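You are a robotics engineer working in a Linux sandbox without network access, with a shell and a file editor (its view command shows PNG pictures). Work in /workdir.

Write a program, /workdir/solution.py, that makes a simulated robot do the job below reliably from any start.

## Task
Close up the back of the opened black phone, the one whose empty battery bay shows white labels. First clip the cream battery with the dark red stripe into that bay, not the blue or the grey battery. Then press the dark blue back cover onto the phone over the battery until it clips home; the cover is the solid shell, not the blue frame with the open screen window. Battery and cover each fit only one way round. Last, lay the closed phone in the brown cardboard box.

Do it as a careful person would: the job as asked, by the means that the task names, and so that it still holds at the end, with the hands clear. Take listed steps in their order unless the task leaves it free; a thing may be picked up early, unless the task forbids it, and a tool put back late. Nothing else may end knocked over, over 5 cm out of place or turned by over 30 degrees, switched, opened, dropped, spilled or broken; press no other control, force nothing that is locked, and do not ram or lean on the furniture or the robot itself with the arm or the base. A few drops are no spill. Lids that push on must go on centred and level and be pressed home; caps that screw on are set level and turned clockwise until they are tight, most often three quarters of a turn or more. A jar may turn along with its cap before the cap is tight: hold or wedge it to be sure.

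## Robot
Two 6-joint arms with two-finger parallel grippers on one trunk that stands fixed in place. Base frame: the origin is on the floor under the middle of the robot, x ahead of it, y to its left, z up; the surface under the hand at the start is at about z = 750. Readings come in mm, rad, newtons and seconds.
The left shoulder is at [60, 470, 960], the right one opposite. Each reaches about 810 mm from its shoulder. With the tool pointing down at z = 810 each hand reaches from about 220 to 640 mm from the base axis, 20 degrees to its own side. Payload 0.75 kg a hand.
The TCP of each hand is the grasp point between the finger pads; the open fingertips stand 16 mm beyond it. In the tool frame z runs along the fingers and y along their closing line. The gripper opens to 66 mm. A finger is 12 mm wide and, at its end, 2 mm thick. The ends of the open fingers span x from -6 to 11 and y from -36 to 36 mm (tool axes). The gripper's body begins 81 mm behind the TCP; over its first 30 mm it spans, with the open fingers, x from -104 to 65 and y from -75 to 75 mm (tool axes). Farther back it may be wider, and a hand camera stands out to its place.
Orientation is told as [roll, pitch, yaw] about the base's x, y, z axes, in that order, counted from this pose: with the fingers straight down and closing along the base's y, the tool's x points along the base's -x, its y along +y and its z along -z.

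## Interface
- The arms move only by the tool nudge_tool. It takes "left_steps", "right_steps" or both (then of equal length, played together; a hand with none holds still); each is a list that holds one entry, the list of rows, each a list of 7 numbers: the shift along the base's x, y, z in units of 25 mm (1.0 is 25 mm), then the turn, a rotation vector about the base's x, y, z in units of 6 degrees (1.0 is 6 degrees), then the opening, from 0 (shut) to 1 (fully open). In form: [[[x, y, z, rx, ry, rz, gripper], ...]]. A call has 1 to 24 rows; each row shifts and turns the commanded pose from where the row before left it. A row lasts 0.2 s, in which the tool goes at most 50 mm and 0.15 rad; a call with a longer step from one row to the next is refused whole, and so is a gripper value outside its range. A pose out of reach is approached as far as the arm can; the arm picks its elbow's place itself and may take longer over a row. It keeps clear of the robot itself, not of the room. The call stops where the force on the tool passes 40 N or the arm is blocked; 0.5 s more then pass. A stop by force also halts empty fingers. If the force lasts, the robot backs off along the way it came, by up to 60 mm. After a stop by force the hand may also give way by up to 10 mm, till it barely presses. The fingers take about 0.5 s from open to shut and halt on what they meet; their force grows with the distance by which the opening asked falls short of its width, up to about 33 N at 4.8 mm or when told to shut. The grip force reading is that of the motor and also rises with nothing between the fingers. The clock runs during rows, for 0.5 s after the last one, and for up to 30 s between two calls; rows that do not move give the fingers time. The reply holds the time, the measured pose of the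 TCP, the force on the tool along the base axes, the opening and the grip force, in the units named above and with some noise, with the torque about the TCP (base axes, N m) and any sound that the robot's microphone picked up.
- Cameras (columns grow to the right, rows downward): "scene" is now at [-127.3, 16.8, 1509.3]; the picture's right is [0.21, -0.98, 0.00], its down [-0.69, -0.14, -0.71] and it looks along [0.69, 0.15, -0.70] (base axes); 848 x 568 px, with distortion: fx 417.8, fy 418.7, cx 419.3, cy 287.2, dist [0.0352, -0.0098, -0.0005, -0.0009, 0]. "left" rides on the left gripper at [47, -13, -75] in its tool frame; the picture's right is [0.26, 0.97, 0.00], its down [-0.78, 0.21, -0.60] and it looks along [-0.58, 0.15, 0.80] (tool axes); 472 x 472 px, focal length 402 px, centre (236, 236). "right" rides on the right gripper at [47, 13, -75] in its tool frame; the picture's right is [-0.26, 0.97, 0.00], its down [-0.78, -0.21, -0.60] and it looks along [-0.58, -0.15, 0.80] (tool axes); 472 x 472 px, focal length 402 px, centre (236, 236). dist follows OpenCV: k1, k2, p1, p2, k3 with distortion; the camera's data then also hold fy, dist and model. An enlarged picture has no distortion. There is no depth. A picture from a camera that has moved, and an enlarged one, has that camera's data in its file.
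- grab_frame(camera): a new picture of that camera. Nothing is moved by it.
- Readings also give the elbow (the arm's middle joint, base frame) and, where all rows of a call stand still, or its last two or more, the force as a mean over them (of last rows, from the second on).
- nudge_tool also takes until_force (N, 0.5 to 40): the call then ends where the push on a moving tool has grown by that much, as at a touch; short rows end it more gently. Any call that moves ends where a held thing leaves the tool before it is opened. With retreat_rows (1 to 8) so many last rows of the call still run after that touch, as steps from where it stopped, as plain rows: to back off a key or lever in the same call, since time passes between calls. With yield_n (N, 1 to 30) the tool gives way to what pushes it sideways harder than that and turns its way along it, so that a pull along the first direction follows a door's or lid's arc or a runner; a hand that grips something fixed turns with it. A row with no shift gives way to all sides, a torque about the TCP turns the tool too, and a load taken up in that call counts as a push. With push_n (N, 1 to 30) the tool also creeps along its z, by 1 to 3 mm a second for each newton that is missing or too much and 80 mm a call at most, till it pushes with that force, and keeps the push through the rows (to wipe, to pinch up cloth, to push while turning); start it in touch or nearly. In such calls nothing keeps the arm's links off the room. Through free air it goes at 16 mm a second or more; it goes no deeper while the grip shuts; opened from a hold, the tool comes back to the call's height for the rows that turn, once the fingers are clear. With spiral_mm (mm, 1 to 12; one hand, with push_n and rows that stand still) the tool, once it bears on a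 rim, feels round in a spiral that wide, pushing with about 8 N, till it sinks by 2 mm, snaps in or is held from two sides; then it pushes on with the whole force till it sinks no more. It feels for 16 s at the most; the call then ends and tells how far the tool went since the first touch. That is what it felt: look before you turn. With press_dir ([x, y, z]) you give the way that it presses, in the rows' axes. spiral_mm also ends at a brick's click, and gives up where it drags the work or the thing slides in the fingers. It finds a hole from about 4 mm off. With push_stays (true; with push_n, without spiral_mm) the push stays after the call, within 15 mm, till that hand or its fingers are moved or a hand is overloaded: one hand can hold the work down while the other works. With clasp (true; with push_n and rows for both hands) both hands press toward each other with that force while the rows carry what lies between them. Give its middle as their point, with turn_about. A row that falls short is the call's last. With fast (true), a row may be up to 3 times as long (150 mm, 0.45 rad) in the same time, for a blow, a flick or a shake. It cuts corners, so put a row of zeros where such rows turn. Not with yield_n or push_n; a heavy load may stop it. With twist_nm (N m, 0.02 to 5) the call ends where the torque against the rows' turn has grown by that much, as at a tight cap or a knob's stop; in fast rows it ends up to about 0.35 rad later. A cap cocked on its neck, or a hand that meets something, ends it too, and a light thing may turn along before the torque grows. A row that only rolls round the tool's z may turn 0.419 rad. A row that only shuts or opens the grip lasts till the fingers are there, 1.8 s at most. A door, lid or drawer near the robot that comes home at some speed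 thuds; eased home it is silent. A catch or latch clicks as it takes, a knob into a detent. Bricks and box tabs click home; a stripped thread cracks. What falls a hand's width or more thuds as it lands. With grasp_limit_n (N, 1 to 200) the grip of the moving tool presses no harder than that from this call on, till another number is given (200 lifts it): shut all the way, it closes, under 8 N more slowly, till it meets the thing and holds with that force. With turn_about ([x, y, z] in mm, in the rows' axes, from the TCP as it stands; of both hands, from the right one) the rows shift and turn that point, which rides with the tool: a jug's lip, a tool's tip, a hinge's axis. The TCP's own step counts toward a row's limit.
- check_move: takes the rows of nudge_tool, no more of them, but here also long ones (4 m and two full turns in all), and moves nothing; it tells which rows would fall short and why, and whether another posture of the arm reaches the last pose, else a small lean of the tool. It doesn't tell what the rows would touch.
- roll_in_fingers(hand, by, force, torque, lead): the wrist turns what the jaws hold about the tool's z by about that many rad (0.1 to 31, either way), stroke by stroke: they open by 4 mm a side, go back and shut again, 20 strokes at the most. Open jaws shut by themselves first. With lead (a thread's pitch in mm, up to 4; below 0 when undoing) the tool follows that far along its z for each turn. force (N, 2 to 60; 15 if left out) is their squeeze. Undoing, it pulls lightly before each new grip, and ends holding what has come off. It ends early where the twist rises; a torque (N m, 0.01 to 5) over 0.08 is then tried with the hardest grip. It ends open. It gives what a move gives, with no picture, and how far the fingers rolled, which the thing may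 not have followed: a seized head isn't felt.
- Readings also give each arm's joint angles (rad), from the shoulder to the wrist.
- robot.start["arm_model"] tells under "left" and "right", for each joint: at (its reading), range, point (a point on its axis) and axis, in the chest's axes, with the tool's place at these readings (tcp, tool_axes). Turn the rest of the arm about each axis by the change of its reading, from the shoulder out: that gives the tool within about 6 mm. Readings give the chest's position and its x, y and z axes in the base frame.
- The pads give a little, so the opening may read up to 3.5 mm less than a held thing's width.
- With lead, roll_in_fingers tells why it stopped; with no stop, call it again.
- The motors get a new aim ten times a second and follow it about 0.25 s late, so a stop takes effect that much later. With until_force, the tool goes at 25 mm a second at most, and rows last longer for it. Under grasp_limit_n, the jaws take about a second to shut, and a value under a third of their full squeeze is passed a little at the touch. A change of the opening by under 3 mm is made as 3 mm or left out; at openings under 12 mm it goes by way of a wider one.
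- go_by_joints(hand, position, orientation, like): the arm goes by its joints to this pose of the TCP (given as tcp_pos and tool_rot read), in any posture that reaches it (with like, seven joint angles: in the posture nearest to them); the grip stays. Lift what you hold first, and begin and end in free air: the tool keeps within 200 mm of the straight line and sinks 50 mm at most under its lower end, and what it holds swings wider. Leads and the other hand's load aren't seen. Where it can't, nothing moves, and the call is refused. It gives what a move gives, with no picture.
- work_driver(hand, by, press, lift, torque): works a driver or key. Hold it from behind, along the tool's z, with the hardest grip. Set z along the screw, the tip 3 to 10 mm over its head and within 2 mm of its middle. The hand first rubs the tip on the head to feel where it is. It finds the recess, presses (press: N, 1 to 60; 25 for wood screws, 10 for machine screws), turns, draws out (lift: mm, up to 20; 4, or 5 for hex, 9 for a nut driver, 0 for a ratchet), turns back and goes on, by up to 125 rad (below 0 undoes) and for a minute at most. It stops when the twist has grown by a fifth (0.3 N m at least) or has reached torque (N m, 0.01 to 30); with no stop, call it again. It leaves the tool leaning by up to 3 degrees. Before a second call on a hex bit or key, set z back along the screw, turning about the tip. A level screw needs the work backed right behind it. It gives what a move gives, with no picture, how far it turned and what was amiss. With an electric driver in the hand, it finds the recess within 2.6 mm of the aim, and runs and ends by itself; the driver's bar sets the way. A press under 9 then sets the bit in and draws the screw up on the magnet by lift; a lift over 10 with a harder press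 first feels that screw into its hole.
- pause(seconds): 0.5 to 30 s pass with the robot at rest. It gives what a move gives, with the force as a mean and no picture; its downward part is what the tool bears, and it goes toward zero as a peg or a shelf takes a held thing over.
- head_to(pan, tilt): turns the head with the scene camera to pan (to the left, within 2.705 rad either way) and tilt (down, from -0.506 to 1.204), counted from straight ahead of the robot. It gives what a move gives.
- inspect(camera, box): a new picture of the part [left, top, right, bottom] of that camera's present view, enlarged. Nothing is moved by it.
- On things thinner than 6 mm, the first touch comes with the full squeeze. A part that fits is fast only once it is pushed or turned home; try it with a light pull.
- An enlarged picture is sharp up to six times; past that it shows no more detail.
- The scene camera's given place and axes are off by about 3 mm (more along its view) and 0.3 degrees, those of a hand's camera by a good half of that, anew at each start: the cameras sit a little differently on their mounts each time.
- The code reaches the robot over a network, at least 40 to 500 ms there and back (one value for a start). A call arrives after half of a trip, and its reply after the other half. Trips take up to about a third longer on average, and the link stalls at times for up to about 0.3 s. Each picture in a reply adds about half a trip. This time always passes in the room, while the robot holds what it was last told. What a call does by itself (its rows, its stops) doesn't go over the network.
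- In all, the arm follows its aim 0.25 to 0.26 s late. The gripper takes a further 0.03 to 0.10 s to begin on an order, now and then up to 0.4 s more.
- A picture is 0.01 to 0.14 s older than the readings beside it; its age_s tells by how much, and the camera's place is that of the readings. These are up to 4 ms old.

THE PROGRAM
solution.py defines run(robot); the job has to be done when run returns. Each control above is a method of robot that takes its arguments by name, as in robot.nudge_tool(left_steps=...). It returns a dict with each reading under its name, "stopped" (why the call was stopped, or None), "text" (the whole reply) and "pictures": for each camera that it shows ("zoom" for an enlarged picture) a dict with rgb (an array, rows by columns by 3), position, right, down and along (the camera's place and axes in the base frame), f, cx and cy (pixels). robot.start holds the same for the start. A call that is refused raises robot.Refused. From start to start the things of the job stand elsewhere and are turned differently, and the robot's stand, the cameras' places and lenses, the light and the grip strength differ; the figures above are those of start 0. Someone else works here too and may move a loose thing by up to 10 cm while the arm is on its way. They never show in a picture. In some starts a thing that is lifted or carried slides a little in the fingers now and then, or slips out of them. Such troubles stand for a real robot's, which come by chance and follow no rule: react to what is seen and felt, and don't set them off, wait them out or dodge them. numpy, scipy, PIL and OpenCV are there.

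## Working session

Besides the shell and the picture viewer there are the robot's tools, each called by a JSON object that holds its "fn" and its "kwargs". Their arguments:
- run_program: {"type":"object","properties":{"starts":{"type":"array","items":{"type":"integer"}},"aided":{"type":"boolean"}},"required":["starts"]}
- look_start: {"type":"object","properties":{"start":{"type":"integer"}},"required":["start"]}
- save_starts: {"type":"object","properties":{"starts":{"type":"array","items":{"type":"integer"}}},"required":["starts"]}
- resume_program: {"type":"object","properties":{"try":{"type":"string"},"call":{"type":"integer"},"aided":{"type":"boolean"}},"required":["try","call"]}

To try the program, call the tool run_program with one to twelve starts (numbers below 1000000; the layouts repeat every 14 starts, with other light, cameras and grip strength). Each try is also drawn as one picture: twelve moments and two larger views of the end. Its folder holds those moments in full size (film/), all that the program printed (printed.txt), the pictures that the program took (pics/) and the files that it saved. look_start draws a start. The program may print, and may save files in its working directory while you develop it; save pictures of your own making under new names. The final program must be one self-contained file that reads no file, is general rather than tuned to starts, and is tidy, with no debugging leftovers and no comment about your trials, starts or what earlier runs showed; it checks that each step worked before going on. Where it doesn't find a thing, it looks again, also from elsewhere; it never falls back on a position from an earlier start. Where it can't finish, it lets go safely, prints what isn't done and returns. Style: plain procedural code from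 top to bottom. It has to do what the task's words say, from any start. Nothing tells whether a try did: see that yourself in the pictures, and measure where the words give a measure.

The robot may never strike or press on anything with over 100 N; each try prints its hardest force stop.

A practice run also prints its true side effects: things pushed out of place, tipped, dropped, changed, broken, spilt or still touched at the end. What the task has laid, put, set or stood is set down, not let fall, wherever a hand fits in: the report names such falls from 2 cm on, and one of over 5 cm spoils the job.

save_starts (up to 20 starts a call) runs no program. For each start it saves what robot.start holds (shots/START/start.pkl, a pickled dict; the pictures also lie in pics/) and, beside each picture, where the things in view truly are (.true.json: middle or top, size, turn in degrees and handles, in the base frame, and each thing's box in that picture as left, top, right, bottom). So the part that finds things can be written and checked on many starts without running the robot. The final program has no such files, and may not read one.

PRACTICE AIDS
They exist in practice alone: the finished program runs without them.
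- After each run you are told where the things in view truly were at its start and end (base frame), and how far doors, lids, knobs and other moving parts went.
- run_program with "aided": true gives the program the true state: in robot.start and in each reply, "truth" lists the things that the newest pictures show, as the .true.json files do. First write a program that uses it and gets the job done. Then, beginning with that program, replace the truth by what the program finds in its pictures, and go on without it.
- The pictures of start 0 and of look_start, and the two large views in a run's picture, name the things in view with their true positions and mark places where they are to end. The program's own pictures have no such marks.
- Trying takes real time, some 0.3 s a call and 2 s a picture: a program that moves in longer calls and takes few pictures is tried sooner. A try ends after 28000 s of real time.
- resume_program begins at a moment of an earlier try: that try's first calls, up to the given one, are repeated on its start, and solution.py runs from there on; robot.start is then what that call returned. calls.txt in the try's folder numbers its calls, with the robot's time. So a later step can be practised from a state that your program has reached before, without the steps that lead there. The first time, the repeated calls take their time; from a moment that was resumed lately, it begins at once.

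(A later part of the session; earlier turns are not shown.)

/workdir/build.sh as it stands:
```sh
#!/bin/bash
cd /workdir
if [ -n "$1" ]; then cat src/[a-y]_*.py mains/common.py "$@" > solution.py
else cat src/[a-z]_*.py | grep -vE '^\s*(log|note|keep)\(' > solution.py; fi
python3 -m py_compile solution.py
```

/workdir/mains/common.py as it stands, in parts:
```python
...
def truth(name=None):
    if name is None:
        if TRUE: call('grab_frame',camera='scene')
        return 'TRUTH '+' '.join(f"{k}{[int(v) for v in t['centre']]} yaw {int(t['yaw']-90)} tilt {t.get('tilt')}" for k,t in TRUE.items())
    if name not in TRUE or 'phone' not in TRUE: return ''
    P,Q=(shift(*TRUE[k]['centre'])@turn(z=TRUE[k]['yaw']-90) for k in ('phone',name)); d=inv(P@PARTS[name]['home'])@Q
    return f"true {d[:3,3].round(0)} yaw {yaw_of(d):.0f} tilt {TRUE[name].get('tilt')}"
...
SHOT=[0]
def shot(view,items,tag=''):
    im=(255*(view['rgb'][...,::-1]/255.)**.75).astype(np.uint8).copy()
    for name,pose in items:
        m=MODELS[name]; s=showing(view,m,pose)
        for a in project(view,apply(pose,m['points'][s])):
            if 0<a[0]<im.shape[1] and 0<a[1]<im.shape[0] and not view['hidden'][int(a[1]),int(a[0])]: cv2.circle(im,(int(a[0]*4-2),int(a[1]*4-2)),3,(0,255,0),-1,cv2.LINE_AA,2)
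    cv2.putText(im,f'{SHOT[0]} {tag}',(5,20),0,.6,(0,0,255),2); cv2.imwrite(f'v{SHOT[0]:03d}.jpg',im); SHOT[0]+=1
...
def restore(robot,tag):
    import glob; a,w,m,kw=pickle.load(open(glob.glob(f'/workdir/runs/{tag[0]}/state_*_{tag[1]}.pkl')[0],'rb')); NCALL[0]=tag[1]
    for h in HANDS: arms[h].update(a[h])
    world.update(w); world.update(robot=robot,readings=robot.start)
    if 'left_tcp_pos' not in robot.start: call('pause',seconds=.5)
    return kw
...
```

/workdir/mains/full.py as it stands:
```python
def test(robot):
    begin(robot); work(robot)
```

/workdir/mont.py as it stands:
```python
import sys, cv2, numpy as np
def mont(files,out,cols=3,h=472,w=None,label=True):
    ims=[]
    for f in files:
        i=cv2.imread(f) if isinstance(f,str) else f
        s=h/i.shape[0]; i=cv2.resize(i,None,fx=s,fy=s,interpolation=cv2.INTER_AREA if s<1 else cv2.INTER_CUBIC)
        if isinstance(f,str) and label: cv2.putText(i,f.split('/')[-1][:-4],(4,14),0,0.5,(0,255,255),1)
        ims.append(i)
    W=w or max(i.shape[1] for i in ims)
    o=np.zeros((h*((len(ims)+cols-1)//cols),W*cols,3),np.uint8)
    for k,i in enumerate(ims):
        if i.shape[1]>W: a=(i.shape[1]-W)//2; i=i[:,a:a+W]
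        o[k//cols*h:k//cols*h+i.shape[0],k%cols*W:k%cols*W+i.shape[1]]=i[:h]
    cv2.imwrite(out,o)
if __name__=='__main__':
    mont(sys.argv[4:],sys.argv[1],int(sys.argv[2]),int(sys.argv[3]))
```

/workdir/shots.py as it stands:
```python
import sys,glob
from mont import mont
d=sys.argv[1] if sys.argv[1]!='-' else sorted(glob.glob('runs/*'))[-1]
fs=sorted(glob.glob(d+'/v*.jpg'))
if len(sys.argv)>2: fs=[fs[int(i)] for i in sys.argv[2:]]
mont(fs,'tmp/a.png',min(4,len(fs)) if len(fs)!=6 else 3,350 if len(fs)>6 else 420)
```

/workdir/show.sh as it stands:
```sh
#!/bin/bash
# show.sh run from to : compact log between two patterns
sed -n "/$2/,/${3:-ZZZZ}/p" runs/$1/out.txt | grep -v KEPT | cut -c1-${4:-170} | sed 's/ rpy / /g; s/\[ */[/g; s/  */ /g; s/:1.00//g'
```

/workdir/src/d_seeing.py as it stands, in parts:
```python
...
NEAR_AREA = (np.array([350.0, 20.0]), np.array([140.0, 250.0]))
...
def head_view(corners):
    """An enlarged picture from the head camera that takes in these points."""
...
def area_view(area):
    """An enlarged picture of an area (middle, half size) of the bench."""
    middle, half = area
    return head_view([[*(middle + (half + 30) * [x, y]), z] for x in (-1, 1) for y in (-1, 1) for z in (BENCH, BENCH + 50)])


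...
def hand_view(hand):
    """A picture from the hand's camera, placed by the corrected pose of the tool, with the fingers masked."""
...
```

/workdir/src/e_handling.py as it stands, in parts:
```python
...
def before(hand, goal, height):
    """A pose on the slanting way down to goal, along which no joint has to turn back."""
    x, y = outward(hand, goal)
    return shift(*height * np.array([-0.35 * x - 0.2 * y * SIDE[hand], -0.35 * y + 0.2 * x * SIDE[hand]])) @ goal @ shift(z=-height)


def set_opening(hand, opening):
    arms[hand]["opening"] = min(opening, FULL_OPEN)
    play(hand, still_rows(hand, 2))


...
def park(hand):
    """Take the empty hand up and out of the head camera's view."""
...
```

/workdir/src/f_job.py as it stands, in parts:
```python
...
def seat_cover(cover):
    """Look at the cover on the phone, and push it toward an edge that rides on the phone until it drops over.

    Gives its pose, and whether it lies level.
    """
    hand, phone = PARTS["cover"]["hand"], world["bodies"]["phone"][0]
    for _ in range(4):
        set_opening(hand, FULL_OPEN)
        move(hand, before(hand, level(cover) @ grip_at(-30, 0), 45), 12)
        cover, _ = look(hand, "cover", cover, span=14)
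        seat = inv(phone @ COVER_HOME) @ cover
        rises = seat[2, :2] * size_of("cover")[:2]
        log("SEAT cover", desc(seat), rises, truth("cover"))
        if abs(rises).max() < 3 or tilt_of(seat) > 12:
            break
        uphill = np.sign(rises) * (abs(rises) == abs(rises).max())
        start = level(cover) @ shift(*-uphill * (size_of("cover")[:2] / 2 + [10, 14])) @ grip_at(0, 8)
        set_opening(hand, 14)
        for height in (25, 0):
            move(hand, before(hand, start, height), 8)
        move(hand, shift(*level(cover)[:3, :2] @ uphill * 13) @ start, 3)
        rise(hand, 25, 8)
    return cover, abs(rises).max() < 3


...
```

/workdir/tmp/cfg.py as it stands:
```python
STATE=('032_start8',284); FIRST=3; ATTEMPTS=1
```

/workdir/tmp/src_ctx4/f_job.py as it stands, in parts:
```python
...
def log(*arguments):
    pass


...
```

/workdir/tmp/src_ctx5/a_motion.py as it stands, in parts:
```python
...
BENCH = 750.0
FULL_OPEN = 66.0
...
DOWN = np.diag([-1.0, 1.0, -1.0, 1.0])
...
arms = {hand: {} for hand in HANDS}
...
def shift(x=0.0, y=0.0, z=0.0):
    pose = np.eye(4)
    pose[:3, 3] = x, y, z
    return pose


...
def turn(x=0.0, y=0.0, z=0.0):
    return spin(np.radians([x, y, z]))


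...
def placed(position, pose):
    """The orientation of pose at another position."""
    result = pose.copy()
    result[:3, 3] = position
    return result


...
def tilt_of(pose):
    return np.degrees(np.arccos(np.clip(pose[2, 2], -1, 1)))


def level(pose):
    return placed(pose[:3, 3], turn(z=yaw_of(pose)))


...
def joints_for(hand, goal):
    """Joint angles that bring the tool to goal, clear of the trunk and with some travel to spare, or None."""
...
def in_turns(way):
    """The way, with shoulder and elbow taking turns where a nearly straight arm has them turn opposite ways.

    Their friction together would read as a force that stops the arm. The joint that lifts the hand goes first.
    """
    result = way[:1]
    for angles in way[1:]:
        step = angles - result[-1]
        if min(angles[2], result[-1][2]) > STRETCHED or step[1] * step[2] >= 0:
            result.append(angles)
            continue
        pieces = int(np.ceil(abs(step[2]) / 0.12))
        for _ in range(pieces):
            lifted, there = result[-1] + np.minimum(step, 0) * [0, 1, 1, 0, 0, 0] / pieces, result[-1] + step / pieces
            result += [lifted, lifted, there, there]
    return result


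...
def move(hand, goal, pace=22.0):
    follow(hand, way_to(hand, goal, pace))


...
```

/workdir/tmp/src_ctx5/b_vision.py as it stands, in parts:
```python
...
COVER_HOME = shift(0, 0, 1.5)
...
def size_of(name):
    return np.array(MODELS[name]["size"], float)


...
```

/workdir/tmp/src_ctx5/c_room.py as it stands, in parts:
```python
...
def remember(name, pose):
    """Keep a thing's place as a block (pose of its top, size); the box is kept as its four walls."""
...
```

{"fn": "resume_program", "kwargs": {"try": "035_start13", "call": 168, "aided": true}}

```text
start 13: the program ran to its end; ended at 260 s after 26 calls; force stops 0; side effects: none; picture: runs/036_start13/film.png
truly, at the start (base frame, mm): opened keypad phone middle [330.0, 14.0, 756.0], turned 89.0 degrees; box for repaired phones top [505.0, 11.0, 757.0], turned -87.0 degrees; phone back cover middle [350.0, 200.0, 781.0], turned 90.0 degrees; solder wire spool middle [366.0, 200.0, 763.0], turned 90.0 degrees; cream phone battery middle [350.0, -50.0, 788.0], turned 90.0 degrees; hot air station flex middle [465.0, 167.0, 760.0]; small transformer middle [354.0, -51.0, 767.0], turned 90.0 degrees; grey phone battery middle [495.0, 250.0, 753.0], turned 172.0 degrees; hot air station plug middle [460.0, 400.0, 783.0], turned 90.0 degrees; hot air heat knob middle [419.0, -202.0, 808.0], turned to -0.0 degrees (shut -120.0, open 120.0); blue phone battery middle [555.0, 225.0, 753.0], turned -160.0 degrees; hot air switch middle [424.0, -245.0, 807.0], turned to 12.0 degrees (shut 12.0, open -12.0); hot air station middle [495.0, -216.0, 817.0], turned -90.0 degrees; box for repaired phones middle [506.0, 11.0, 785.0], turned -87.0 degrees; cream socket adaptor middle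 [689.0, 283.0, 841.0], turned 80.0 degrees; charging hub plug middle [460.0, 497.0, 783.0], turned 90.0 degrees
truly, at the end (base frame, mm): opened keypad phone middle [284.0, -11.0, 756.0], turned 2.0 degrees; phone back cover middle [284.0, -11.0, 759.0], turned 1.0 degrees; small transformer middle [354.0, -50.0, 767.0], turned 90.0 degrees; solder wire spool middle [366.0, 200.0, 763.0], turned 90.0 degrees; box for repaired phones middle [506.0, 11.0, 785.0], turned -87.0 degrees; hot air station flex middle [465.0, 167.0, 760.0]; hot air switch middle [424.0, -245.0, 807.0], turned to 12.0 degrees (shut 12.0, open -12.0); hot air heat knob middle [419.0, -202.0, 808.0], turned to -0.0 degrees (shut -120.0, open 120.0); grey phone battery middle [495.0, 250.0, 753.0], turned 172.0 degrees; hot air station middle [495.0, -216.0, 817.0], turned -90.0 degrees; hot air handpiece middle [534.0, -138.0, 795.0], turned -180.0 degrees; hot air cradle middle [543.0, -138.0, 780.0], turned 90.0 degrees; hot air station plug middle [460.0, 400.0, 783.0], turned 90.0 degrees; screen glue tube middle [717.0, 3.0, 758.0], turned 90.0 degrees; glue cap middle [717.0, -58.0, 766.0], turned 90.0 degrees
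truly, parts that move: hot air heat knob turns from -120 (shut) to 120 (open) degrees: -0 at the start, -0 to -0 on the way, -0 at the end; hot air switch turns from 12 (shut) to -12 (open) degrees: 12 at the start, 12 to 12 on the way, 12 at the end
```

```bash
cd /workdir && ./show.sh 036_start13 . | cut -c1-150; python3 shots.py runs/036_start13 0 1 2
```

```text
 [0] #171 cover [283.5 2.8 770.2] [3.6 -2.6 -89.8] body windows 
 SEAT cover [-1.6 -1.7 5.6] [4. -2.6 -0.5] [5.4 3.5] true [-3. -1. 6.] yaw -0 tilt 4
 [1] #179 cover [282.6 -8.9 766.8] [-0.3 1.2 -88.8] body:0.99 windows 
 SEAT cover [10.1 -2.6 2.2] [-0. 1.2 0.5] [-2.4 -0. ] true [0. 1. 2.] yaw -1 tilt 1
 True
 press [-5.4 13.8 5.8] [282.2 -12. 782.5]
 press [-0.2 3.2 9.6] [282.1 -12.1 782.3]
 press [0.7 1.2 14.1] [282.1 -12.1 782.2]
 press [3.2 -3.3 17.2] [282.2 -12.3 782. ]
 press [-6.7 12.6 19.4] [282.2 -12.1 782. ]
 # 188 252.6 None ['heard: snap']
 press [-4.3 9.1 20.4] [282.3 -11.6 781.2]
 1
 [2] #194 cover [282.9 -9.1 765.8] [-0.2 0.2 -88.8] body:0.99 windows 
 SEAT cover [10.3 -2.4 1.2] [0.1 0.2 0.5] [-0.4 0.1] true [-0. 0. 2.] yaw -1 tilt 1
```

View /workdir/tmp/a.png

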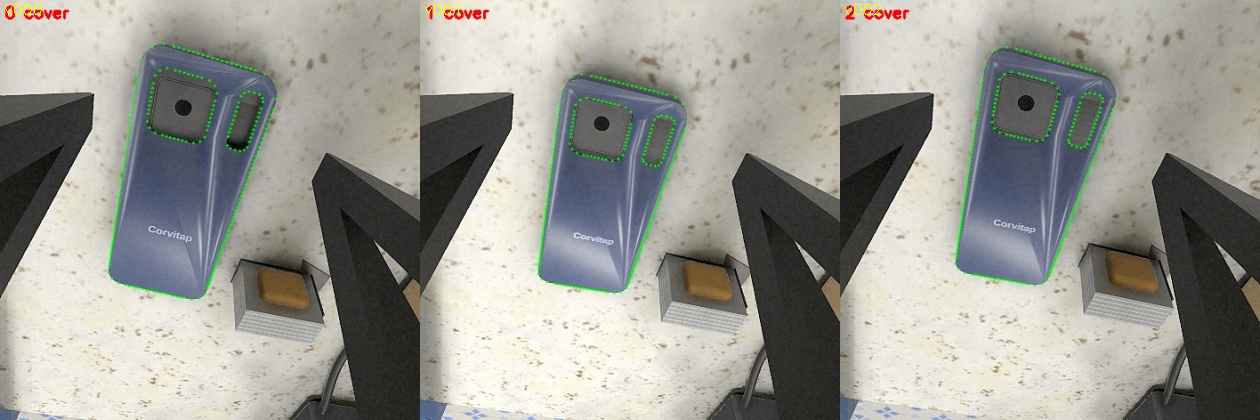

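```bash
cd /workdir && python3 - <<'E'
def sub(f,a,b):
    s=open(f).read(); assert s.count(a)==1,(f,a,s.count(a)); open(f,'w').write(s.replace(a,b))
sub('src/f_job.py','''        rises = seat[2, :2] * size_of("cover")[:2]
''','''        rises = seat[2, :2] * size_of("cover")[:2] + [1.3, 0]   # until it is pressed, the windows' end stands higher
''')
sub('src/f_job.py','''        if abs(rises).max() < 3 or tilt_of(seat) > 12:
            break
''','''        if abs(rises).max() < 3.2 or tilt_of(seat) > 12 or pushes == 3:
            break
''')
sub('src/f_job.py','''    for _ in range(4):
        set_opening(hand, FULL_OPEN)
        move(hand, before(hand, level(cover)''','''    for pushes in range(4):
        set_opening(hand, FULL_OPEN)
        move(hand, before(hand, level(cover)''')
sub('src/f_job.py','uphill * 13','uphill * 12')
sub('src/f_job.py','''    return cover, abs(rises).max() < 3
''','''    remember("phone", placed(cover[:3, 3] - COVER_HOME[:3, 3], phone))
    return cover, abs(rises).max() < 4.5
''')
E
ls runs/035_start12/*.pkl | grep state | head -4
cat > mains/peek2.py <<'E'
def save(view,tag):
    pickle.dump((dict(view,rgb=view['rgb'].astype(np.uint8)),'battery',np.eye(4),None),open(f'w{SHOT[0]:03d}.pkl','wb')); shot(view,[],tag)
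def test(robot):
    restore(robot,('035_start12',72)); arms['right']['load']=None
    set_opening('right',66); park('right'); log(truth())
    p=np.array(TRUE['battery']['centre'],float); log(TRUE['battery'])
    save(area_view(NEAR_AREA),'area'); save(head_view(p+45*np.array(list(itertools.product((-1,1),repeat=3)))),'zoom')
    for yaw in (0,-60,-120,60,120):
        goal=shift(p[0],p[1],BENCH+110)@turn(z=yaw)@shift(-50)@DOWN
        if joints_for('right',goal) is None: log('no',yaw); continue
        move('right',goal,30); save(hand_view('right'),str(yaw))
E
./build.sh mains/peek2.py
```

```text
runs/035_start12/state_step0_11.pkl
runs/035_start12/state_trouble_106.pkl
runs/035_start12/state_trouble_117.pkl
runs/035_start12/state_trouble_128.pkl
```

{"fn": "resume_program", "kwargs": {"try": "035_start12", "call": 72, "aided": true}}

```text
start 12: the program ran to its end; ended at 146 s after 15 calls; force stops 0; side effects: battery tipped; picture: runs/037_start12/film.png
truly, at the start (base frame, mm): opened keypad phone middle [297.0, 64.0, 756.0], turned 76.0 degrees; box for repaired phones top [535.0, 0.0, 752.0], turned 96.0 degrees; phone back cover middle [350.0, 150.0, 781.0], turned 90.0 degrees; solder wire spool middle [366.0, 150.0, 763.0], turned 90.0 degrees; cream phone battery middle [350.0, -100.0, 788.0], turned 90.0 degrees; small transformer middle [354.0, -101.0, 767.0], turned 90.0 degrees; hot air station flex middle [463.0, 118.0, 757.0]; hot air heat knob middle [419.0, -252.0, 808.0], turned to -0.0 degrees (shut -120.0, open 120.0); grey phone battery middle [495.0, 200.0, 753.0], turned 172.0 degrees; hot air switch middle [424.0, -295.0, 807.0], turned to 12.0 degrees (shut 12.0, open -12.0); hot air station plug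 middle [460.0, 350.0, 783.0], turned 90.0 degrees; hot air station middle [495.0, -266.0, 817.0], turned -90.0 degrees; blue phone battery middle [555.0, 175.0, 753.0], turned -160.0 degrees; box for repaired phones middle [535.0, 0.0, 780.0], turned 96.0 degrees; hot air handpiece middle [534.0, -188.0, 795.0], turned -180.0 degrees; charging hub plug middle [460.0, 447.0, 783.0], turned 90.0 degrees
truly, at the end (base frame, mm): opened keypad phone middle [271.0, -14.0, 756.0], turned 0.0 degrees; box for repaired phones top [535.0, 0.0, 752.0], turned 96.0 degrees; small transformer middle [354.0, -100.0, 767.0], turned 90.0 degrees; cream phone battery middle [344.0, -63.0, 767.0], turned 3.0 degrees; hot air heat knob middle [419.0, -252.0, 808.0], turned to -0.0 degrees (shut -120.0, open 120.0); hot air switch middle [424.0, -295.0, 807.0], turned to 12.0 degrees (shut 12.0, open -12.0); hot air station middle [495.0, -266.0, 817.0], turned -90.0 degrees; hot air handpiece middle [534.0, -188.0, 795.0], turned -180.0 degrees; hot air cradle middle [543.0, -188.0, 780.0], turned 90.0 degrees; box for repaired phones middle [535.0, 0.0, 780.0], turned 96.0 degrees; green flux lid middle [280.0, 480.0, 771.0], turned 90.0 degrees; flux jar middle [280.0, 480.0, 762.0], turned 90.0 degrees; hot air station flex middle [463.0, 118.0, 757.0]; phone back cover middle [350.0, 150.0, 781.0], turned 90.0 degrees; solder wire spool middle [366.0, 150.0, 763.0], turned 90.0 degrees; hot air station plug middle [460.0, 350.0, 783.0], turned 90.0 degrees
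truly, parts that move: hot air heat knob turns from -120 (shut) to 120 (open) degrees: -0 at the start, -0 to -0 on the way, -0 at the end; hot air switch turns from 12 (shut) to -12 (open) degrees: 12 at the start, 12 to 12 on the way, 12 at the end
```

```bash
cd /workdir && cat runs/037_start12/out.txt | cut -c1-400; python3 shots.py runs/037_start12
```

```text
   TRUTH phone[271, -14, 756] yaw -90 tilt 1 battery[344, -63, 767] yaw -87 tilt 90 cover[350, 150, 781] yaw 0 tilt 0
   {'name': 'cream phone battery', 'centre': [344.0, -63.0, 767.0], 'size': [34.0, 53.0, 5.0], 'yaw': 3.0, 'tilt': 90, 'foot_top_z': [750.0, 784.0]}
   no -120
```

View /workdir/tmp/a.png

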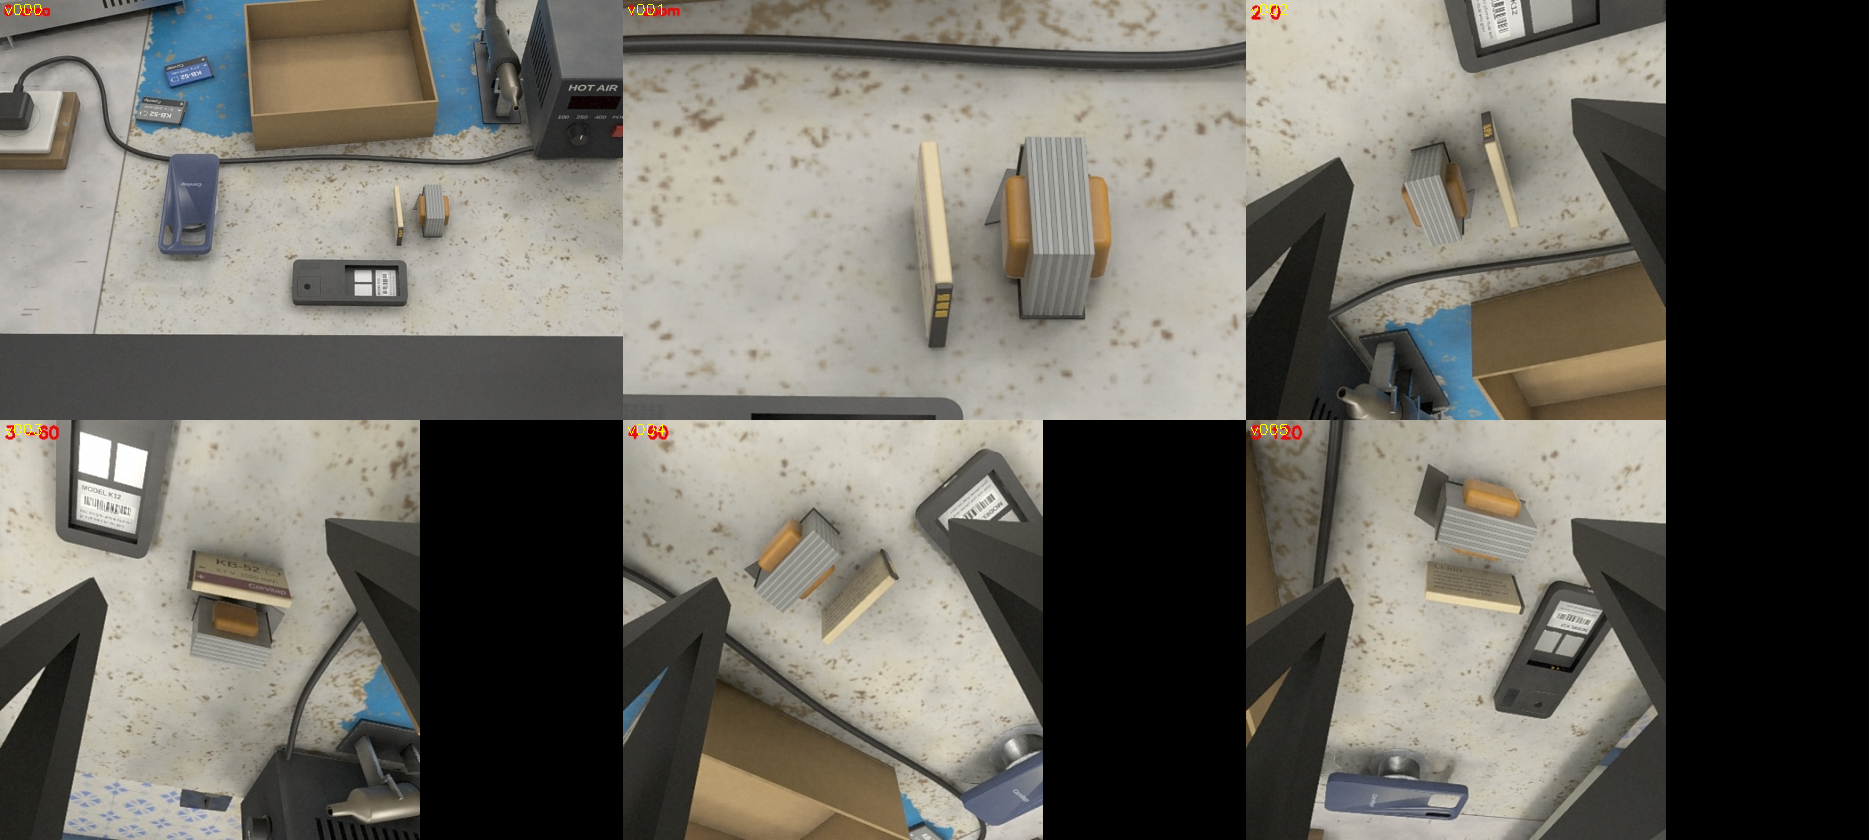

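```bash
cd /workdir && tail -n 14 runs/035_start8/trace.txt; grep -n "^20[3-6]" runs/035_start8/calls.txt | cut -c1-200; grep "# 205" runs/035_start8/out.txt | cut -c1-300
```

```text
186 r n24 q[0.824, 1.063, 0.689, 1.04] p[553, -32, 824] F[19, 20, -2] o50.8 
187 r n6 q[0.824, 1.061, 0.757, 0.958] p[553, -32, 807] F[17, 18, -2] o50.8 
189 r n12 q[0.822, 1.068, 0.768, 0.932] p[555, -33, 801] F[-8, -9, 3] o50.8 
191 r n13 q[0.82, 1.089, 0.74, 0.953] p[556, -34, 796] F[9, 10, 6] o50.8 
193 r n4 q[0.82, 1.101, 0.74, 0.937] p[557, -33, 790] F[-16, -20, 9] o50.8 
195 r n14 q[0.82, 1.114, 0.744, 0.909] p[558, -31, 782] F[1, 0, 8] o50.8 
197 r n15 q[0.826, 1.122, 0.756, 0.904] p[553, -32, 772] F[-13, -16, 7] o50.8 
199 r n13 q[0.826, 1.141, 0.726, 0.911] p[556, -30, 770] F[-10, -9, 11] o50.8 
201 r n2 q[0.826, 1.141, 0.724, 0.911] p[555, -29, 770] F[6, 6, -1] o57.8 
202 r n12 q[0.824, 1.114, 0.719, 0.958] p[554, -32, 787] F[21, 23, -8] o57.8 
204 r n5 q[0.824, 1.044, 0.609, 1.117] p[557, -28, 861] F[-4, -3, -8] o57.8 
205 r n24 q[0.822, 1.023, 0.684, 1.094] p[551, -36, 849] F[2, 1, 2] o57.8 STOP
207 r n24 q[0.813, 0.585, 1.379, 0.984] p[466, -118, 874] F[15, 18, -4] o57.8 
208 r n21 q[0.641, -0.304, 2.19, 1.321] p[251, -327, 971] F[11, 10, 1] o57.8 
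203:203 333.6 s grab_frame
204:204 336.8 s nudge_tool
205:205 338.9 s nudge_tool
206:206 339.2 s grab_frame
   # 205 338.9 stopped in row 7 (right hand): the force on the tool passed its limit at 40 N (the readings are from after the stop); the commanded pose is now the measured one ['stops so far: 1, the hardest at 40 N', 'stopped in row 7 (right hand): the force on the tool passed its limit at 40 N (the
```

```bash
cd /workdir && sed -i 's|pieces = int(np.ceil(abs(step\[2\]) / 0.12))|pieces = int(np.ceil(abs(step[2]) / 0.07))|' src/a_motion.py && grep -n "0.07" src/a_motion.py && echo "ATTEMPTS=6" > tmp/cfg.py && ./build.sh mains/full.py tmp/cfg.py
```

```text
222:        pieces = int(np.ceil(abs(step[2]) / 0.07))
```

{"fn": "run_program", "kwargs": {"starts": [21,22,23,24,25,26,27,28], "aided": true}}

```text
start 21: the program ran to its end; ended at 346 s after 179 calls; force stops 6, the hardest at 40 N; side effects: cover is still touched; picture: runs/038_start21/film.png
truly, at the start (base frame, mm): opened keypad phone middle [319.0, 0.0, 756.0], turned -130.0 degrees; box for repaired phones top [554.0, 12.0, 752.0], turned -3.0 degrees; cream phone battery middle [350.0, -100.0, 788.0], turned 90.0 degrees; small transformer middle [354.0, -101.0, 767.0], turned 90.0 degrees; hot air heat knob middle [419.0, -252.0, 808.0], turned to -0.0 degrees (shut -120.0, open 120.0); hot air switch middle [424.0, -295.0, 807.0], turned to 12.0 degrees (shut 12.0, open -12.0); phone back cover middle [350.0, 150.0, 781.0], turned 90.0 degrees; hot air station middle [495.0, -266.0, 817.0], turned -90.0 degrees; solder wire spool middle [366.0, 150.0, 763.0], turned 90.0 degrees; hot air handpiece middle [534.0, -188.0, 795.0], turned -180.0 degrees; hot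 air cradle middle [543.0, -188.0, 780.0], turned 90.0 degrees; hot air station flex middle [463.0, 118.0, 757.0]; box for repaired phones middle [554.0, 12.0, 780.0], turned -3.0 degrees; grey phone battery middle [495.0, 200.0, 753.0], turned 172.0 degrees; hot air station plug middle [460.0, 350.0, 783.0], turned 90.0 degrees; blue phone battery middle [555.0, 175.0, 753.0], turned -160.0 degrees
truly, at the end (base frame, mm): phone back cover middle [494.0, 22.0, 849.0], turned -79.0 degrees; box for repaired phones middle [554.0, 12.0, 780.0], turned -3.0 degrees; hot air station flex middle [463.0, 118.0, 757.0]; small transformer middle [355.0, -100.0, 767.0], turned 90.0 degrees; solder wire spool middle [366.0, 150.0, 763.0], turned 90.0 degrees; blue phone battery middle [555.0, 175.0, 753.0], turned -160.0 degrees; grey phone battery middle [495.0, 200.0, 753.0], turned 172.0 degrees; hot air handpiece middle [534.0, -188.0, 795.0], turned -180.0 degrees; hot air cradle middle [543.0, -188.0, 780.0], turned 90.0 degrees; hot air switch middle [424.0, -295.0, 807.0], turned to 12.0 degrees (shut 12.0, open -12.0); hot air heat knob middle [419.0, -252.0, 808.0], turned to -0.0 degrees (shut -120.0, open 120.0); screen glue tube middle [717.0, -47.0, 758.0], turned 90.0 degrees; glue cap middle [717.0, -108.0, 766.0], turned 90.0 degrees; hot air station middle [495.0, -266.0, 817.0], turned -90.0 degrees; cream socket adaptor middle [689.0, 233.0, 841.0], turned 80.0 degrees; phone front housing middle [796.0, 6.0, 755.0], turned 133.0 degrees
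truly, parts that move: hot air heat knob turns from -120 (shut) to 120 (open) degrees: -0 at the start, -0 to -0 on the way, -0 at the end; hot air switch turns from 12 (shut) to -12 (open) degrees: 12 at the start, 12 to 12 on the way, 12 at the end

start 22: the program ran to its end; ended at 384 s after 205 calls; force stops 0; side effects: none; picture: runs/038_start22/film.png
truly, at the start (base frame, mm): opened keypad phone middle [268.0, -12.0, 756.0], turned 107.0 degrees; box for repaired phones top [574.0, -39.0, 752.0], turned 174.0 degrees; phone back cover middle [350.0, 100.0, 781.0], turned 90.0 degrees; cream phone battery middle [350.0, -150.0, 788.0], turned 90.0 degrees; solder wire spool middle [366.0, 100.0, 763.0], turned 90.0 degrees; small transformer middle [354.0, -151.0, 767.0], turned 90.0 degrees; hot air station flex middle [463.0, 68.0, 757.0]; hot air heat knob middle [419.0, -302.0, 808.0], turned to -0.0 degrees (shut -120.0, open 120.0); grey phone battery middle [495.0, 150.0, 753.0], turned 172.0 degrees; hot air switch middle [424.0, -345.0, 807.0], turned to 12.0 degrees (shut 12.0, open -12.0); hot air station middle [495.0, -316.0, 817.0], turned -90.0 degrees; hot air station plug middle [460.0, 300.0, 783.0], turned 90.0 degrees; hot air handpiece middle [534.0, -238.0, 795.0], turned -180.0 degrees; blue phone battery middle [555.0, 125.0, 753.0], turned -160.0 degrees; hot air cradle middle [543.0, -238.0, 780.0], turned 90.0 degrees; box for repaired phones middle [574.0, -39.0, 780.0], turned 174.0 degrees
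truly, at the end (base frame, mm): opened keypad phone middle [560.0, -30.0, 759.0], turned 95.0 degrees; box for repaired phones top [573.0, -39.0, 752.0], turned 174.0 degrees; green flux lid middle [280.0, 430.0, 771.0], turned 90.0 degrees; flux jar middle [280.0, 430.0, 762.0], turned 90.0 degrees; hot air heat knob middle [419.0, -302.0, 808.0], turned to -0.0 degrees (shut -120.0, open 120.0); hot air switch middle [424.0, -345.0, 807.0], turned to 12.0 degrees (shut 12.0, open -12.0); hot air station plug middle [460.0, 300.0, 783.0], turned 90.0 degrees; charging hub plug middle [460.0, 397.0, 783.0], turned 90.0 degrees; small transformer middle [354.0, -150.0, 767.0], turned 90.0 degrees; hot air station middle [495.0, -316.0, 817.0], turned -90.0 degrees; parts tray middle [280.0, 550.0, 759.0], turned 90.0 degrees; black phone charger middle [460.0, 494.0, 792.0], turned 90.0 degrees; solder wire spool middle [366.0, 100.0, 763.0], turned 90.0 degrees; hot air handpiece middle [534.0, -238.0, 795.0], turned -180.0 degrees; grey phone battery middle [495.0, 150.0, 753.0], turned 172.0 degrees; hot air cradle middle [543.0, -238.0, 780.0], turned 90.0 degrees
truly, parts that move: hot air heat knob turns from -120 (shut) to 120 (open) degrees: -0 at the start, -0 to -0 on the way, -0 at the end; hot air switch turns from 12 (shut) to -12 (open) degrees: 12 at the start, 12 to 12 on the way, 12 at the end

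start 23: the program ran to its end; ended at 388 s after 209 calls; force stops 0; side effects: none; picture: runs/038_start23/film.png
truly, at the start (base frame, mm): opened keypad phone middle [287.0, 9.0, 756.0], turned -37.0 degrees; box for repaired phones top [557.0, -8.0, 752.0], turned -63.0 degrees; phone back cover middle [350.0, 150.0, 781.0], turned 90.0 degrees; solder wire spool middle [366.0, 150.0, 763.0], turned 90.0 degrees; cream phone battery middle [350.0, -100.0, 788.0], turned 90.0 degrees; hot air station flex middle [463.0, 118.0, 757.0]; small transformer middle [354.0, -101.0, 767.0], turned 90.0 degrees; grey phone battery middle [495.0, 200.0, 753.0], turned 172.0 degrees; hot air heat knob middle [419.0, -252.0, 808.0], turned to -0.0 degrees (shut -120.0, open 120.0); hot air station plug middle [460.0, 350.0, 783.0], turned 90.0 degrees; hot air switch middle [424.0, -295.0, 807.0], turned to 12.0 degrees (shut 12.0, open -12.0); blue phone battery middle [555.0, 175.0, 753.0], turned -160.0 degrees; hot air station middle [495.0, -266.0, 817.0], turned -90.0 degrees; box for repaired phones middle [557.0, -8.0, 780.0], turned -63.0 degrees; hot air handpiece middle [534.0, -188.0, 795.0], turned -180.0 degrees; charging hub plug middle [460.0, 447.0, 783.0], turned 90.0 degrees
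truly, at the end (base frame, mm): opened keypad phone middle [559.0, -22.0, 759.0], turned 116.0 degrees; box for repaired phones top [556.0, -9.0, 752.0], turned -63.0 degrees; hot air switch middle [424.0, -295.0, 807.0], turned to 12.0 degrees (shut 12.0, open -12.0); hot air heat knob middle [419.0, -252.0, 808.0], turned to -0.0 degrees (shut -120.0, open 120.0); green flux lid middle [280.0, 480.0, 771.0], turned 90.0 degrees; flux jar middle [280.0, 480.0, 762.0], turned 90.0 degrees; hot air station plug middle [460.0, 350.0, 783.0], turned 90.0 degrees; solder wire spool middle [366.0, 150.0, 763.0], turned 90.0 degrees; hot air station middle [495.0, -266.0, 817.0], turned -90.0 degrees; small transformer middle [354.0, -100.0, 767.0], turned 90.0 degrees; parts tray middle [280.0, 600.0, 759.0], turned 90.0 degrees; grey phone battery middle [495.0, 200.0, 753.0], turned 172.0 degrees; hot air station flex middle [463.0, 118.0, 757.0]; hot air handpiece middle [534.0, -188.0, 795.0], turned -180.0 degrees; hot air cradle middle [543.0, -188.0, 780.0], turned 90.0 degrees; blue phone battery middle [555.0, 175.0, 753.0], turned -160.0 degrees
truly, parts that move: hot air heat knob turns from -120 (shut) to 120 (open) degrees: -0 at the start, -0 to -0 on the way, -0 at the end; hot air switch turns from 12 (shut) to -12 (open) degrees: 12 at the start, 12 to 12 on the way, 12 at the end

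start 24: the program ran to its end; ended at 508 s after 250 calls; force stops 0; side effects: none; picture: runs/038_start24/film.png
truly, at the start (base frame, mm): opened keypad phone middle [263.0, 4.0, 756.0], turned 125.0 degrees; box for repaired phones top [550.0, 38.0, 752.0], turned -180.0 degrees; cream phone battery middle [350.0, -100.0, 788.0], turned 90.0 degrees; phone back cover middle [350.0, 150.0, 781.0], turned 90.0 degrees; small transformer middle [354.0, -101.0, 767.0], turned 90.0 degrees; hot air heat knob middle [419.0, -252.0, 808.0], turned to -0.0 degrees (shut -120.0, open 120.0); solder wire spool middle [366.0, 150.0, 763.0], turned 90.0 degrees; hot air switch middle [424.0, -295.0, 807.0], turned to 12.0 degrees (shut 12.0, open -12.0); hot air station middle [495.0, -266.0, 817.0], turned -90.0 degrees; hot air station flex middle [463.0, 118.0, 757.0]; hot air handpiece middle [534.0, -188.0, 795.0], turned -180.0 degrees; grey phone battery middle [495.0, 200.0, 753.0], turned 172.0 degrees; hot air cradle middle [543.0, -188.0, 780.0], turned 90.0 degrees; hot air station plug middle [460.0, 350.0, 783.0], turned 90.0 degrees; box for repaired phones middle [550.0, 38.0, 780.0], turned -180.0 degrees; blue phone battery middle [555.0, 175.0, 753.0], turned -160.0 degrees
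truly, at the end (base frame, mm): opened keypad phone middle [540.0, 33.0, 759.0], turned -99.0 degrees; box for repaired phones top [549.0, 38.0, 752.0], turned -180.0 degrees; hot air switch middle [424.0, -295.0, 807.0], turned to 12.0 degrees (shut 12.0, open -12.0); hot air heat knob middle [419.0, -252.0, 808.0], turned to -0.0 degrees (shut -120.0, open 120.0); green flux lid middle [280.0, 480.0, 771.0], turned 90.0 degrees; flux jar middle [280.0, 480.0, 762.0], turned 90.0 degrees; hot air station plug middle [460.0, 350.0, 783.0], turned 90.0 degrees; solder wire spool middle [366.0, 150.0, 763.0], turned 90.0 degrees; hot air station middle [495.0, -266.0, 817.0], turned -90.0 degrees; charging hub plug middle [460.0, 447.0, 783.0], turned 90.0 degrees; small transformer middle [354.0, -100.0, 767.0], turned 90.0 degrees; parts tray middle [280.0, 600.0, 759.0], turned 90.0 degrees; grey phone battery middle [495.0, 200.0, 753.0], turned 172.0 degrees; hot air station flex middle [463.0, 118.0, 757.0]; hot air handpiece middle [534.0, -188.0, 795.0], turned -180.0 degrees; hot air cradle middle [543.0, -188.0, 780.0], turned 90.0 degrees
truly, parts that move: hot air heat knob turns from -120 (shut) to 120 (open) degrees: -0 at the start, -0 to -0 on the way, -0 at the end; hot air switch turns from 12 (shut) to -12 (open) degrees: 12 at the start, 12 to 12 on the way, 12 at the end

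start 25: the program ran to its end; ended at 437 s after 260 calls; force stops 0; side effects: none; picture: runs/038_start25/film.png
truly, at the start (base frame, mm): opened keypad phone middle [358.0, -21.0, 756.0], turned 92.0 degrees; box for repaired phones top [593.0, -57.0, 758.0], turned -21.0 degrees; hot air heat knob middle [469.0, -302.0, 808.0], turned to -0.0 degrees (shut -120.0, open 120.0); hot air switch middle [474.0, -345.0, 807.0], turned to 12.0 degrees (shut 12.0, open -12.0); hot air station middle [545.0, -316.0, 817.0], turned -90.0 degrees; cream phone battery middle [400.0, -150.0, 788.0], turned 90.0 degrees; phone back cover middle [400.0, 100.0, 781.0], turned 90.0 degrees; small transformer middle [404.0, -151.0, 767.0], turned 90.0 degrees; solder wire spool middle [416.0, 100.0, 763.0], turned 90.0 degrees; hot air handpiece middle [584.0, -238.0, 795.0], turned -180.0 degrees; hot air cradle middle [593.0, -238.0, 780.0], turned 90.0 degrees; hot air station flex middle [513.0, 67.0, 758.0]; hot air station plug middle [510.0, 300.0, 783.0], turned 90.0 degrees; grey phone battery middle [545.0, 150.0, 753.0], turned 172.0 degrees; box for repaired phones middle [594.0, -57.0, 785.0], turned -21.0 degrees; blue phone battery middle [605.0, 125.0, 753.0], turned -160.0 degrees
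truly, at the end (base frame, mm): opened keypad phone middle [573.0, -56.0, 765.0], turned -21.0 degrees; box for repaired phones top [597.0, -58.0, 758.0], turned -22.0 degrees; green flux lid middle [330.0, 430.0, 771.0], turned 90.0 degrees; flux jar middle [330.0, 430.0, 762.0], turned 90.0 degrees; hot air heat knob middle [469.0, -302.0, 808.0], turned to -0.0 degrees (shut -120.0, open 120.0); hot air switch middle [474.0, -345.0, 807.0], turned to 12.0 degrees (shut 12.0, open -12.0); small transformer middle [405.0, -150.0, 767.0], turned 90.0 degrees; hot air station plug middle [510.0, 300.0, 783.0], turned 90.0 degrees; parts tray middle [330.0, 550.0, 759.0], turned 90.0 degrees; charging hub plug middle [510.0, 397.0, 783.0], turned 90.0 degrees; hot air station middle [545.0, -316.0, 817.0], turned -90.0 degrees; solder wire spool middle [416.0, 100.0, 763.0], turned 90.0 degrees; black phone charger middle [510.0, 494.0, 792.0], turned 90.0 degrees; hot air handpiece middle [584.0, -238.0, 795.0], turned -180.0 degrees; grey phone battery middle [545.0, 150.0, 753.0], turned 172.0 degrees; hot air cradle middle [593.0, -238.0, 780.0], turned 90.0 degrees
truly, parts that move: hot air heat knob turns from -120 (shut) to 120 (open) degrees: -0 at the start, -0 to -0 on the way, -0 at the end; hot air switch turns from 12 (shut) to -12 (open) degrees: 12 at the start, 12 to 12 on the way, 12 at the end

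start 26: the program ran to its end; ended at 508 s after 307 calls; force stops 0; side effects: none; picture: runs/038_start26/film.png
truly, at the start (base frame, mm): opened keypad phone middle [297.0, 64.0, 756.0], turned 76.0 degrees; box for repaired phones top [535.0, 0.0, 752.0], turned 96.0 degrees; cream phone battery middle [350.0, -100.0, 788.0], turned 90.0 degrees; hot air heat knob middle [419.0, -252.0, 808.0], turned to -0.0 degrees (shut -120.0, open 120.0); small transformer middle [354.0, -101.0, 767.0], turned 90.0 degrees; phone back cover middle [350.0, 150.0, 781.0], turned 90.0 degrees; hot air switch middle [424.0, -295.0, 807.0], turned to 12.0 degrees (shut 12.0, open -12.0); hot air station middle [495.0, -266.0, 817.0], turned -90.0 degrees; solder wire spool middle [366.0, 150.0, 763.0], turned 90.0 degrees; hot air station plug middle [460.0, 350.0, 783.0], turned 90.0 degrees; hot air handpiece middle [534.0, -188.0, 795.0], turned -180.0 degrees; hot air station flex middle [463.0, 118.0, 757.0]; grey phone battery middle [495.0, 200.0, 753.0], turned 172.0 degrees; hot air cradle middle [543.0, -188.0, 780.0], turned 90.0 degrees; charging hub plug middle [460.0, 447.0, 783.0], turned 90.0 degrees; box for repaired phones middle [535.0, 0.0, 780.0], turned 96.0 degrees
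truly, at the end (base frame, mm): opened keypad phone middle [542.0, -26.0, 759.0], turned 93.0 degrees; box for repaired phones top [535.0, 0.0, 752.0], turned 96.0 degrees; hot air switch middle [424.0, -295.0, 807.0], turned to 12.0 degrees (shut 12.0, open -12.0); hot air heat knob middle [419.0, -252.0, 808.0], turned to -0.0 degrees (shut -120.0, open 120.0); green flux lid middle [280.0, 480.0, 771.0], turned 90.0 degrees; flux jar middle [280.0, 480.0, 762.0], turned 90.0 degrees; hot air station plug middle [460.0, 350.0, 783.0], turned 90.0 degrees; solder wire spool middle [366.0, 150.0, 763.0], turned 90.0 degrees; hot air station middle [495.0, -266.0, 817.0], turned -90.0 degrees; small transformer middle [354.0, -101.0, 767.0], turned 90.0 degrees; parts tray middle [280.0, 600.0, 759.0], turned 90.0 degrees; grey phone battery middle [495.0, 200.0, 753.0], turned 172.0 degrees; hot air station flex middle [463.0, 118.0, 757.0]; hot air handpiece middle [534.0, -188.0, 795.0], turned -180.0 degrees; hot air cradle middle [543.0, -188.0, 780.0], turned 90.0 degrees; blue phone battery middle [555.0, 175.0, 753.0], turned -160.0 degrees
truly, parts that move: hot air heat knob turns from -120 (shut) to 120 (open) degrees: -0 at the start, -0 to -0 on the way, -0 at the end; hot air switch turns from 12 (shut) to -12 (open) degrees: 12 at the start, 12 to 12 on the way, 12 at the end

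start 27: the program ran to its end; ended at 333 s after 189 calls; force stops 0; side effects: none; picture: runs/038_start27/film.png
truly, at the start (base frame, mm): opened keypad phone middle [330.0, 14.0, 756.0], turned 89.0 degrees; box for repaired phones top [505.0, 11.0, 757.0], turned -87.0 degrees; cream phone battery middle [350.0, -50.0, 788.0], turned 90.0 degrees; small transformer middle [354.0, -51.0, 767.0], turned 90.0 degrees; hot air heat knob middle [419.0, -202.0, 808.0], turned to -0.0 degrees (shut -120.0, open 120.0); hot air switch middle [424.0, -245.0, 807.0], turned to 12.0 degrees (shut 12.0, open -12.0); hot air station middle [495.0, -216.0, 817.0], turned -90.0 degrees; box for repaired phones middle [506.0, 11.0, 785.0], turned -87.0 degrees; hot air handpiece middle [534.0, -138.0, 795.0], turned -180.0 degrees; phone back cover middle [350.0, 200.0, 781.0], turned 90.0 degrees; hot air cradle middle [543.0, -138.0, 780.0], turned 90.0 degrees; solder wire spool middle [366.0, 200.0, 763.0], turned 90.0 degrees; hot air station flex middle [465.0, 167.0, 760.0]; grey phone battery middle [495.0, 250.0, 753.0], turned 172.0 degrees; hot air station plug middle [460.0, 400.0, 783.0], turned 90.0 degrees; blue phone battery middle [555.0, 225.0, 753.0], turned -160.0 degrees
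truly, at the end (base frame, mm): opened keypad phone middle [503.0, 15.0, 762.0], turned -77.0 degrees; box for repaired phones top [492.0, 0.0, 756.0], turned -72.0 degrees; hot air switch middle [424.0, -245.0, 807.0], turned to 12.0 degrees (shut 12.0, open -12.0); solder wire spool middle [366.0, 200.0, 763.0], turned 90.0 degrees; hot air heat knob middle [419.0, -202.0, 808.0], turned to -0.0 degrees (shut -120.0, open 120.0); hot air station plug middle [460.0, 400.0, 783.0], turned 90.0 degrees; green flux lid middle [280.0, 530.0, 771.0], turned 90.0 degrees; flux jar middle [280.0, 530.0, 762.0], turned 90.0 degrees; hot air station middle [495.0, -216.0, 817.0], turned -90.0 degrees; charging hub plug middle [460.0, 497.0, 783.0], turned 90.0 degrees; grey phone battery middle [495.0, 250.0, 753.0], turned 172.0 degrees; hot air station flex middle [484.0, 166.0, 762.0]; small transformer middle [354.0, -50.0, 767.0], turned 90.0 degrees; black phone charger middle [460.0, 594.0, 792.0], turned 90.0 degrees; blue phone battery middle [555.0, 225.0, 753.0], turned -160.0 degrees; parts tray middle [280.0, 650.0, 759.0], turned 90.0 degrees
truly, parts that move: hot air heat knob turns from -120 (shut) to 120 (open) degrees: -0 at the start, -0 to -0 on the way, -0 at the end; hot air switch turns from 12 (shut) to -12 (open) degrees: 12 at the start, 12 to 12 on the way, 12 at the end

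start 28: the program ran to its end; ended at 342 s after 190 calls; force stops 0; side effects: none; picture: runs/038_start28/film.png
truly, at the start (base frame, mm): opened keypad phone middle [353.0, 26.0, 756.0], turned 151.0 degrees; box for repaired phones top [549.0, 42.0, 752.0], turned -176.0 degrees; cream phone battery middle [350.0, -100.0, 788.0], turned 90.0 degrees; small transformer middle [354.0, -101.0, 767.0], turned 90.0 degrees; phone back cover middle [350.0, 150.0, 781.0], turned 90.0 degrees; solder wire spool middle [366.0, 150.0, 763.0], turned 90.0 degrees; hot air heat knob middle [419.0, -252.0, 808.0], turned to -0.0 degrees (shut -120.0, open 120.0); hot air switch middle [424.0, -295.0, 807.0], turned to 12.0 degrees (shut 12.0, open -12.0); hot air station flex middle [463.0, 118.0, 757.0]; hot air station plug middle [460.0, 350.0, 783.0], turned 90.0 degrees; hot air station middle [495.0, -266.0, 817.0], turned -90.0 degrees; grey phone battery middle [495.0, 200.0, 753.0], turned 172.0 degrees; hot air handpiece middle [534.0, -188.0, 795.0], turned -180.0 degrees; blue phone battery middle [555.0, 175.0, 753.0], turned -160.0 degrees; box for repaired phones middle [549.0, 42.0, 780.0], turned -176.0 degrees; hot air cradle middle [543.0, -188.0, 780.0], turned 90.0 degrees
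truly, at the end (base frame, mm): opened keypad phone middle [550.0, 35.0, 759.0], turned -99.0 degrees; box for repaired phones top [549.0, 42.0, 752.0], turned -176.0 degrees; hot air switch middle [424.0, -295.0, 807.0], turned to 12.0 degrees (shut 12.0, open -12.0); hot air heat knob middle [419.0, -252.0, 808.0], turned to -0.0 degrees (shut -120.0, open 120.0); green flux lid middle [280.0, 480.0, 771.0], turned 90.0 degrees; flux jar middle [280.0, 480.0, 762.0], turned 90.0 degrees; hot air station plug middle [460.0, 350.0, 783.0], turned 90.0 degrees; solder wire spool middle [366.0, 150.0, 763.0], turned 90.0 degrees; hot air station middle [495.0, -266.0, 817.0], turned -90.0 degrees; charging hub plug middle [460.0, 447.0, 783.0], turned 90.0 degrees; small transformer middle [354.0, -101.0, 767.0], turned 90.0 degrees; parts tray middle [280.0, 600.0, 759.0], turned 90.0 degrees; grey phone battery middle [495.0, 200.0, 753.0], turned 172.0 degrees; hot air station flex middle [463.0, 118.0, 757.0]; hot air handpiece middle [534.0, -188.0, 795.0], turned -180.0 degrees; hot air cradle middle [543.0, -188.0, 780.0], turned 90.0 degrees
truly, parts that move: hot air heat knob turns from -120 (shut) to 120 (open) degrees: -0 at the start, -0 to -0 on the way, -0 at the end; hot air switch turns from 12 (shut) to -12 (open) degrees: 12 at the start, 12 to 12 on the way, 12 at the end
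```

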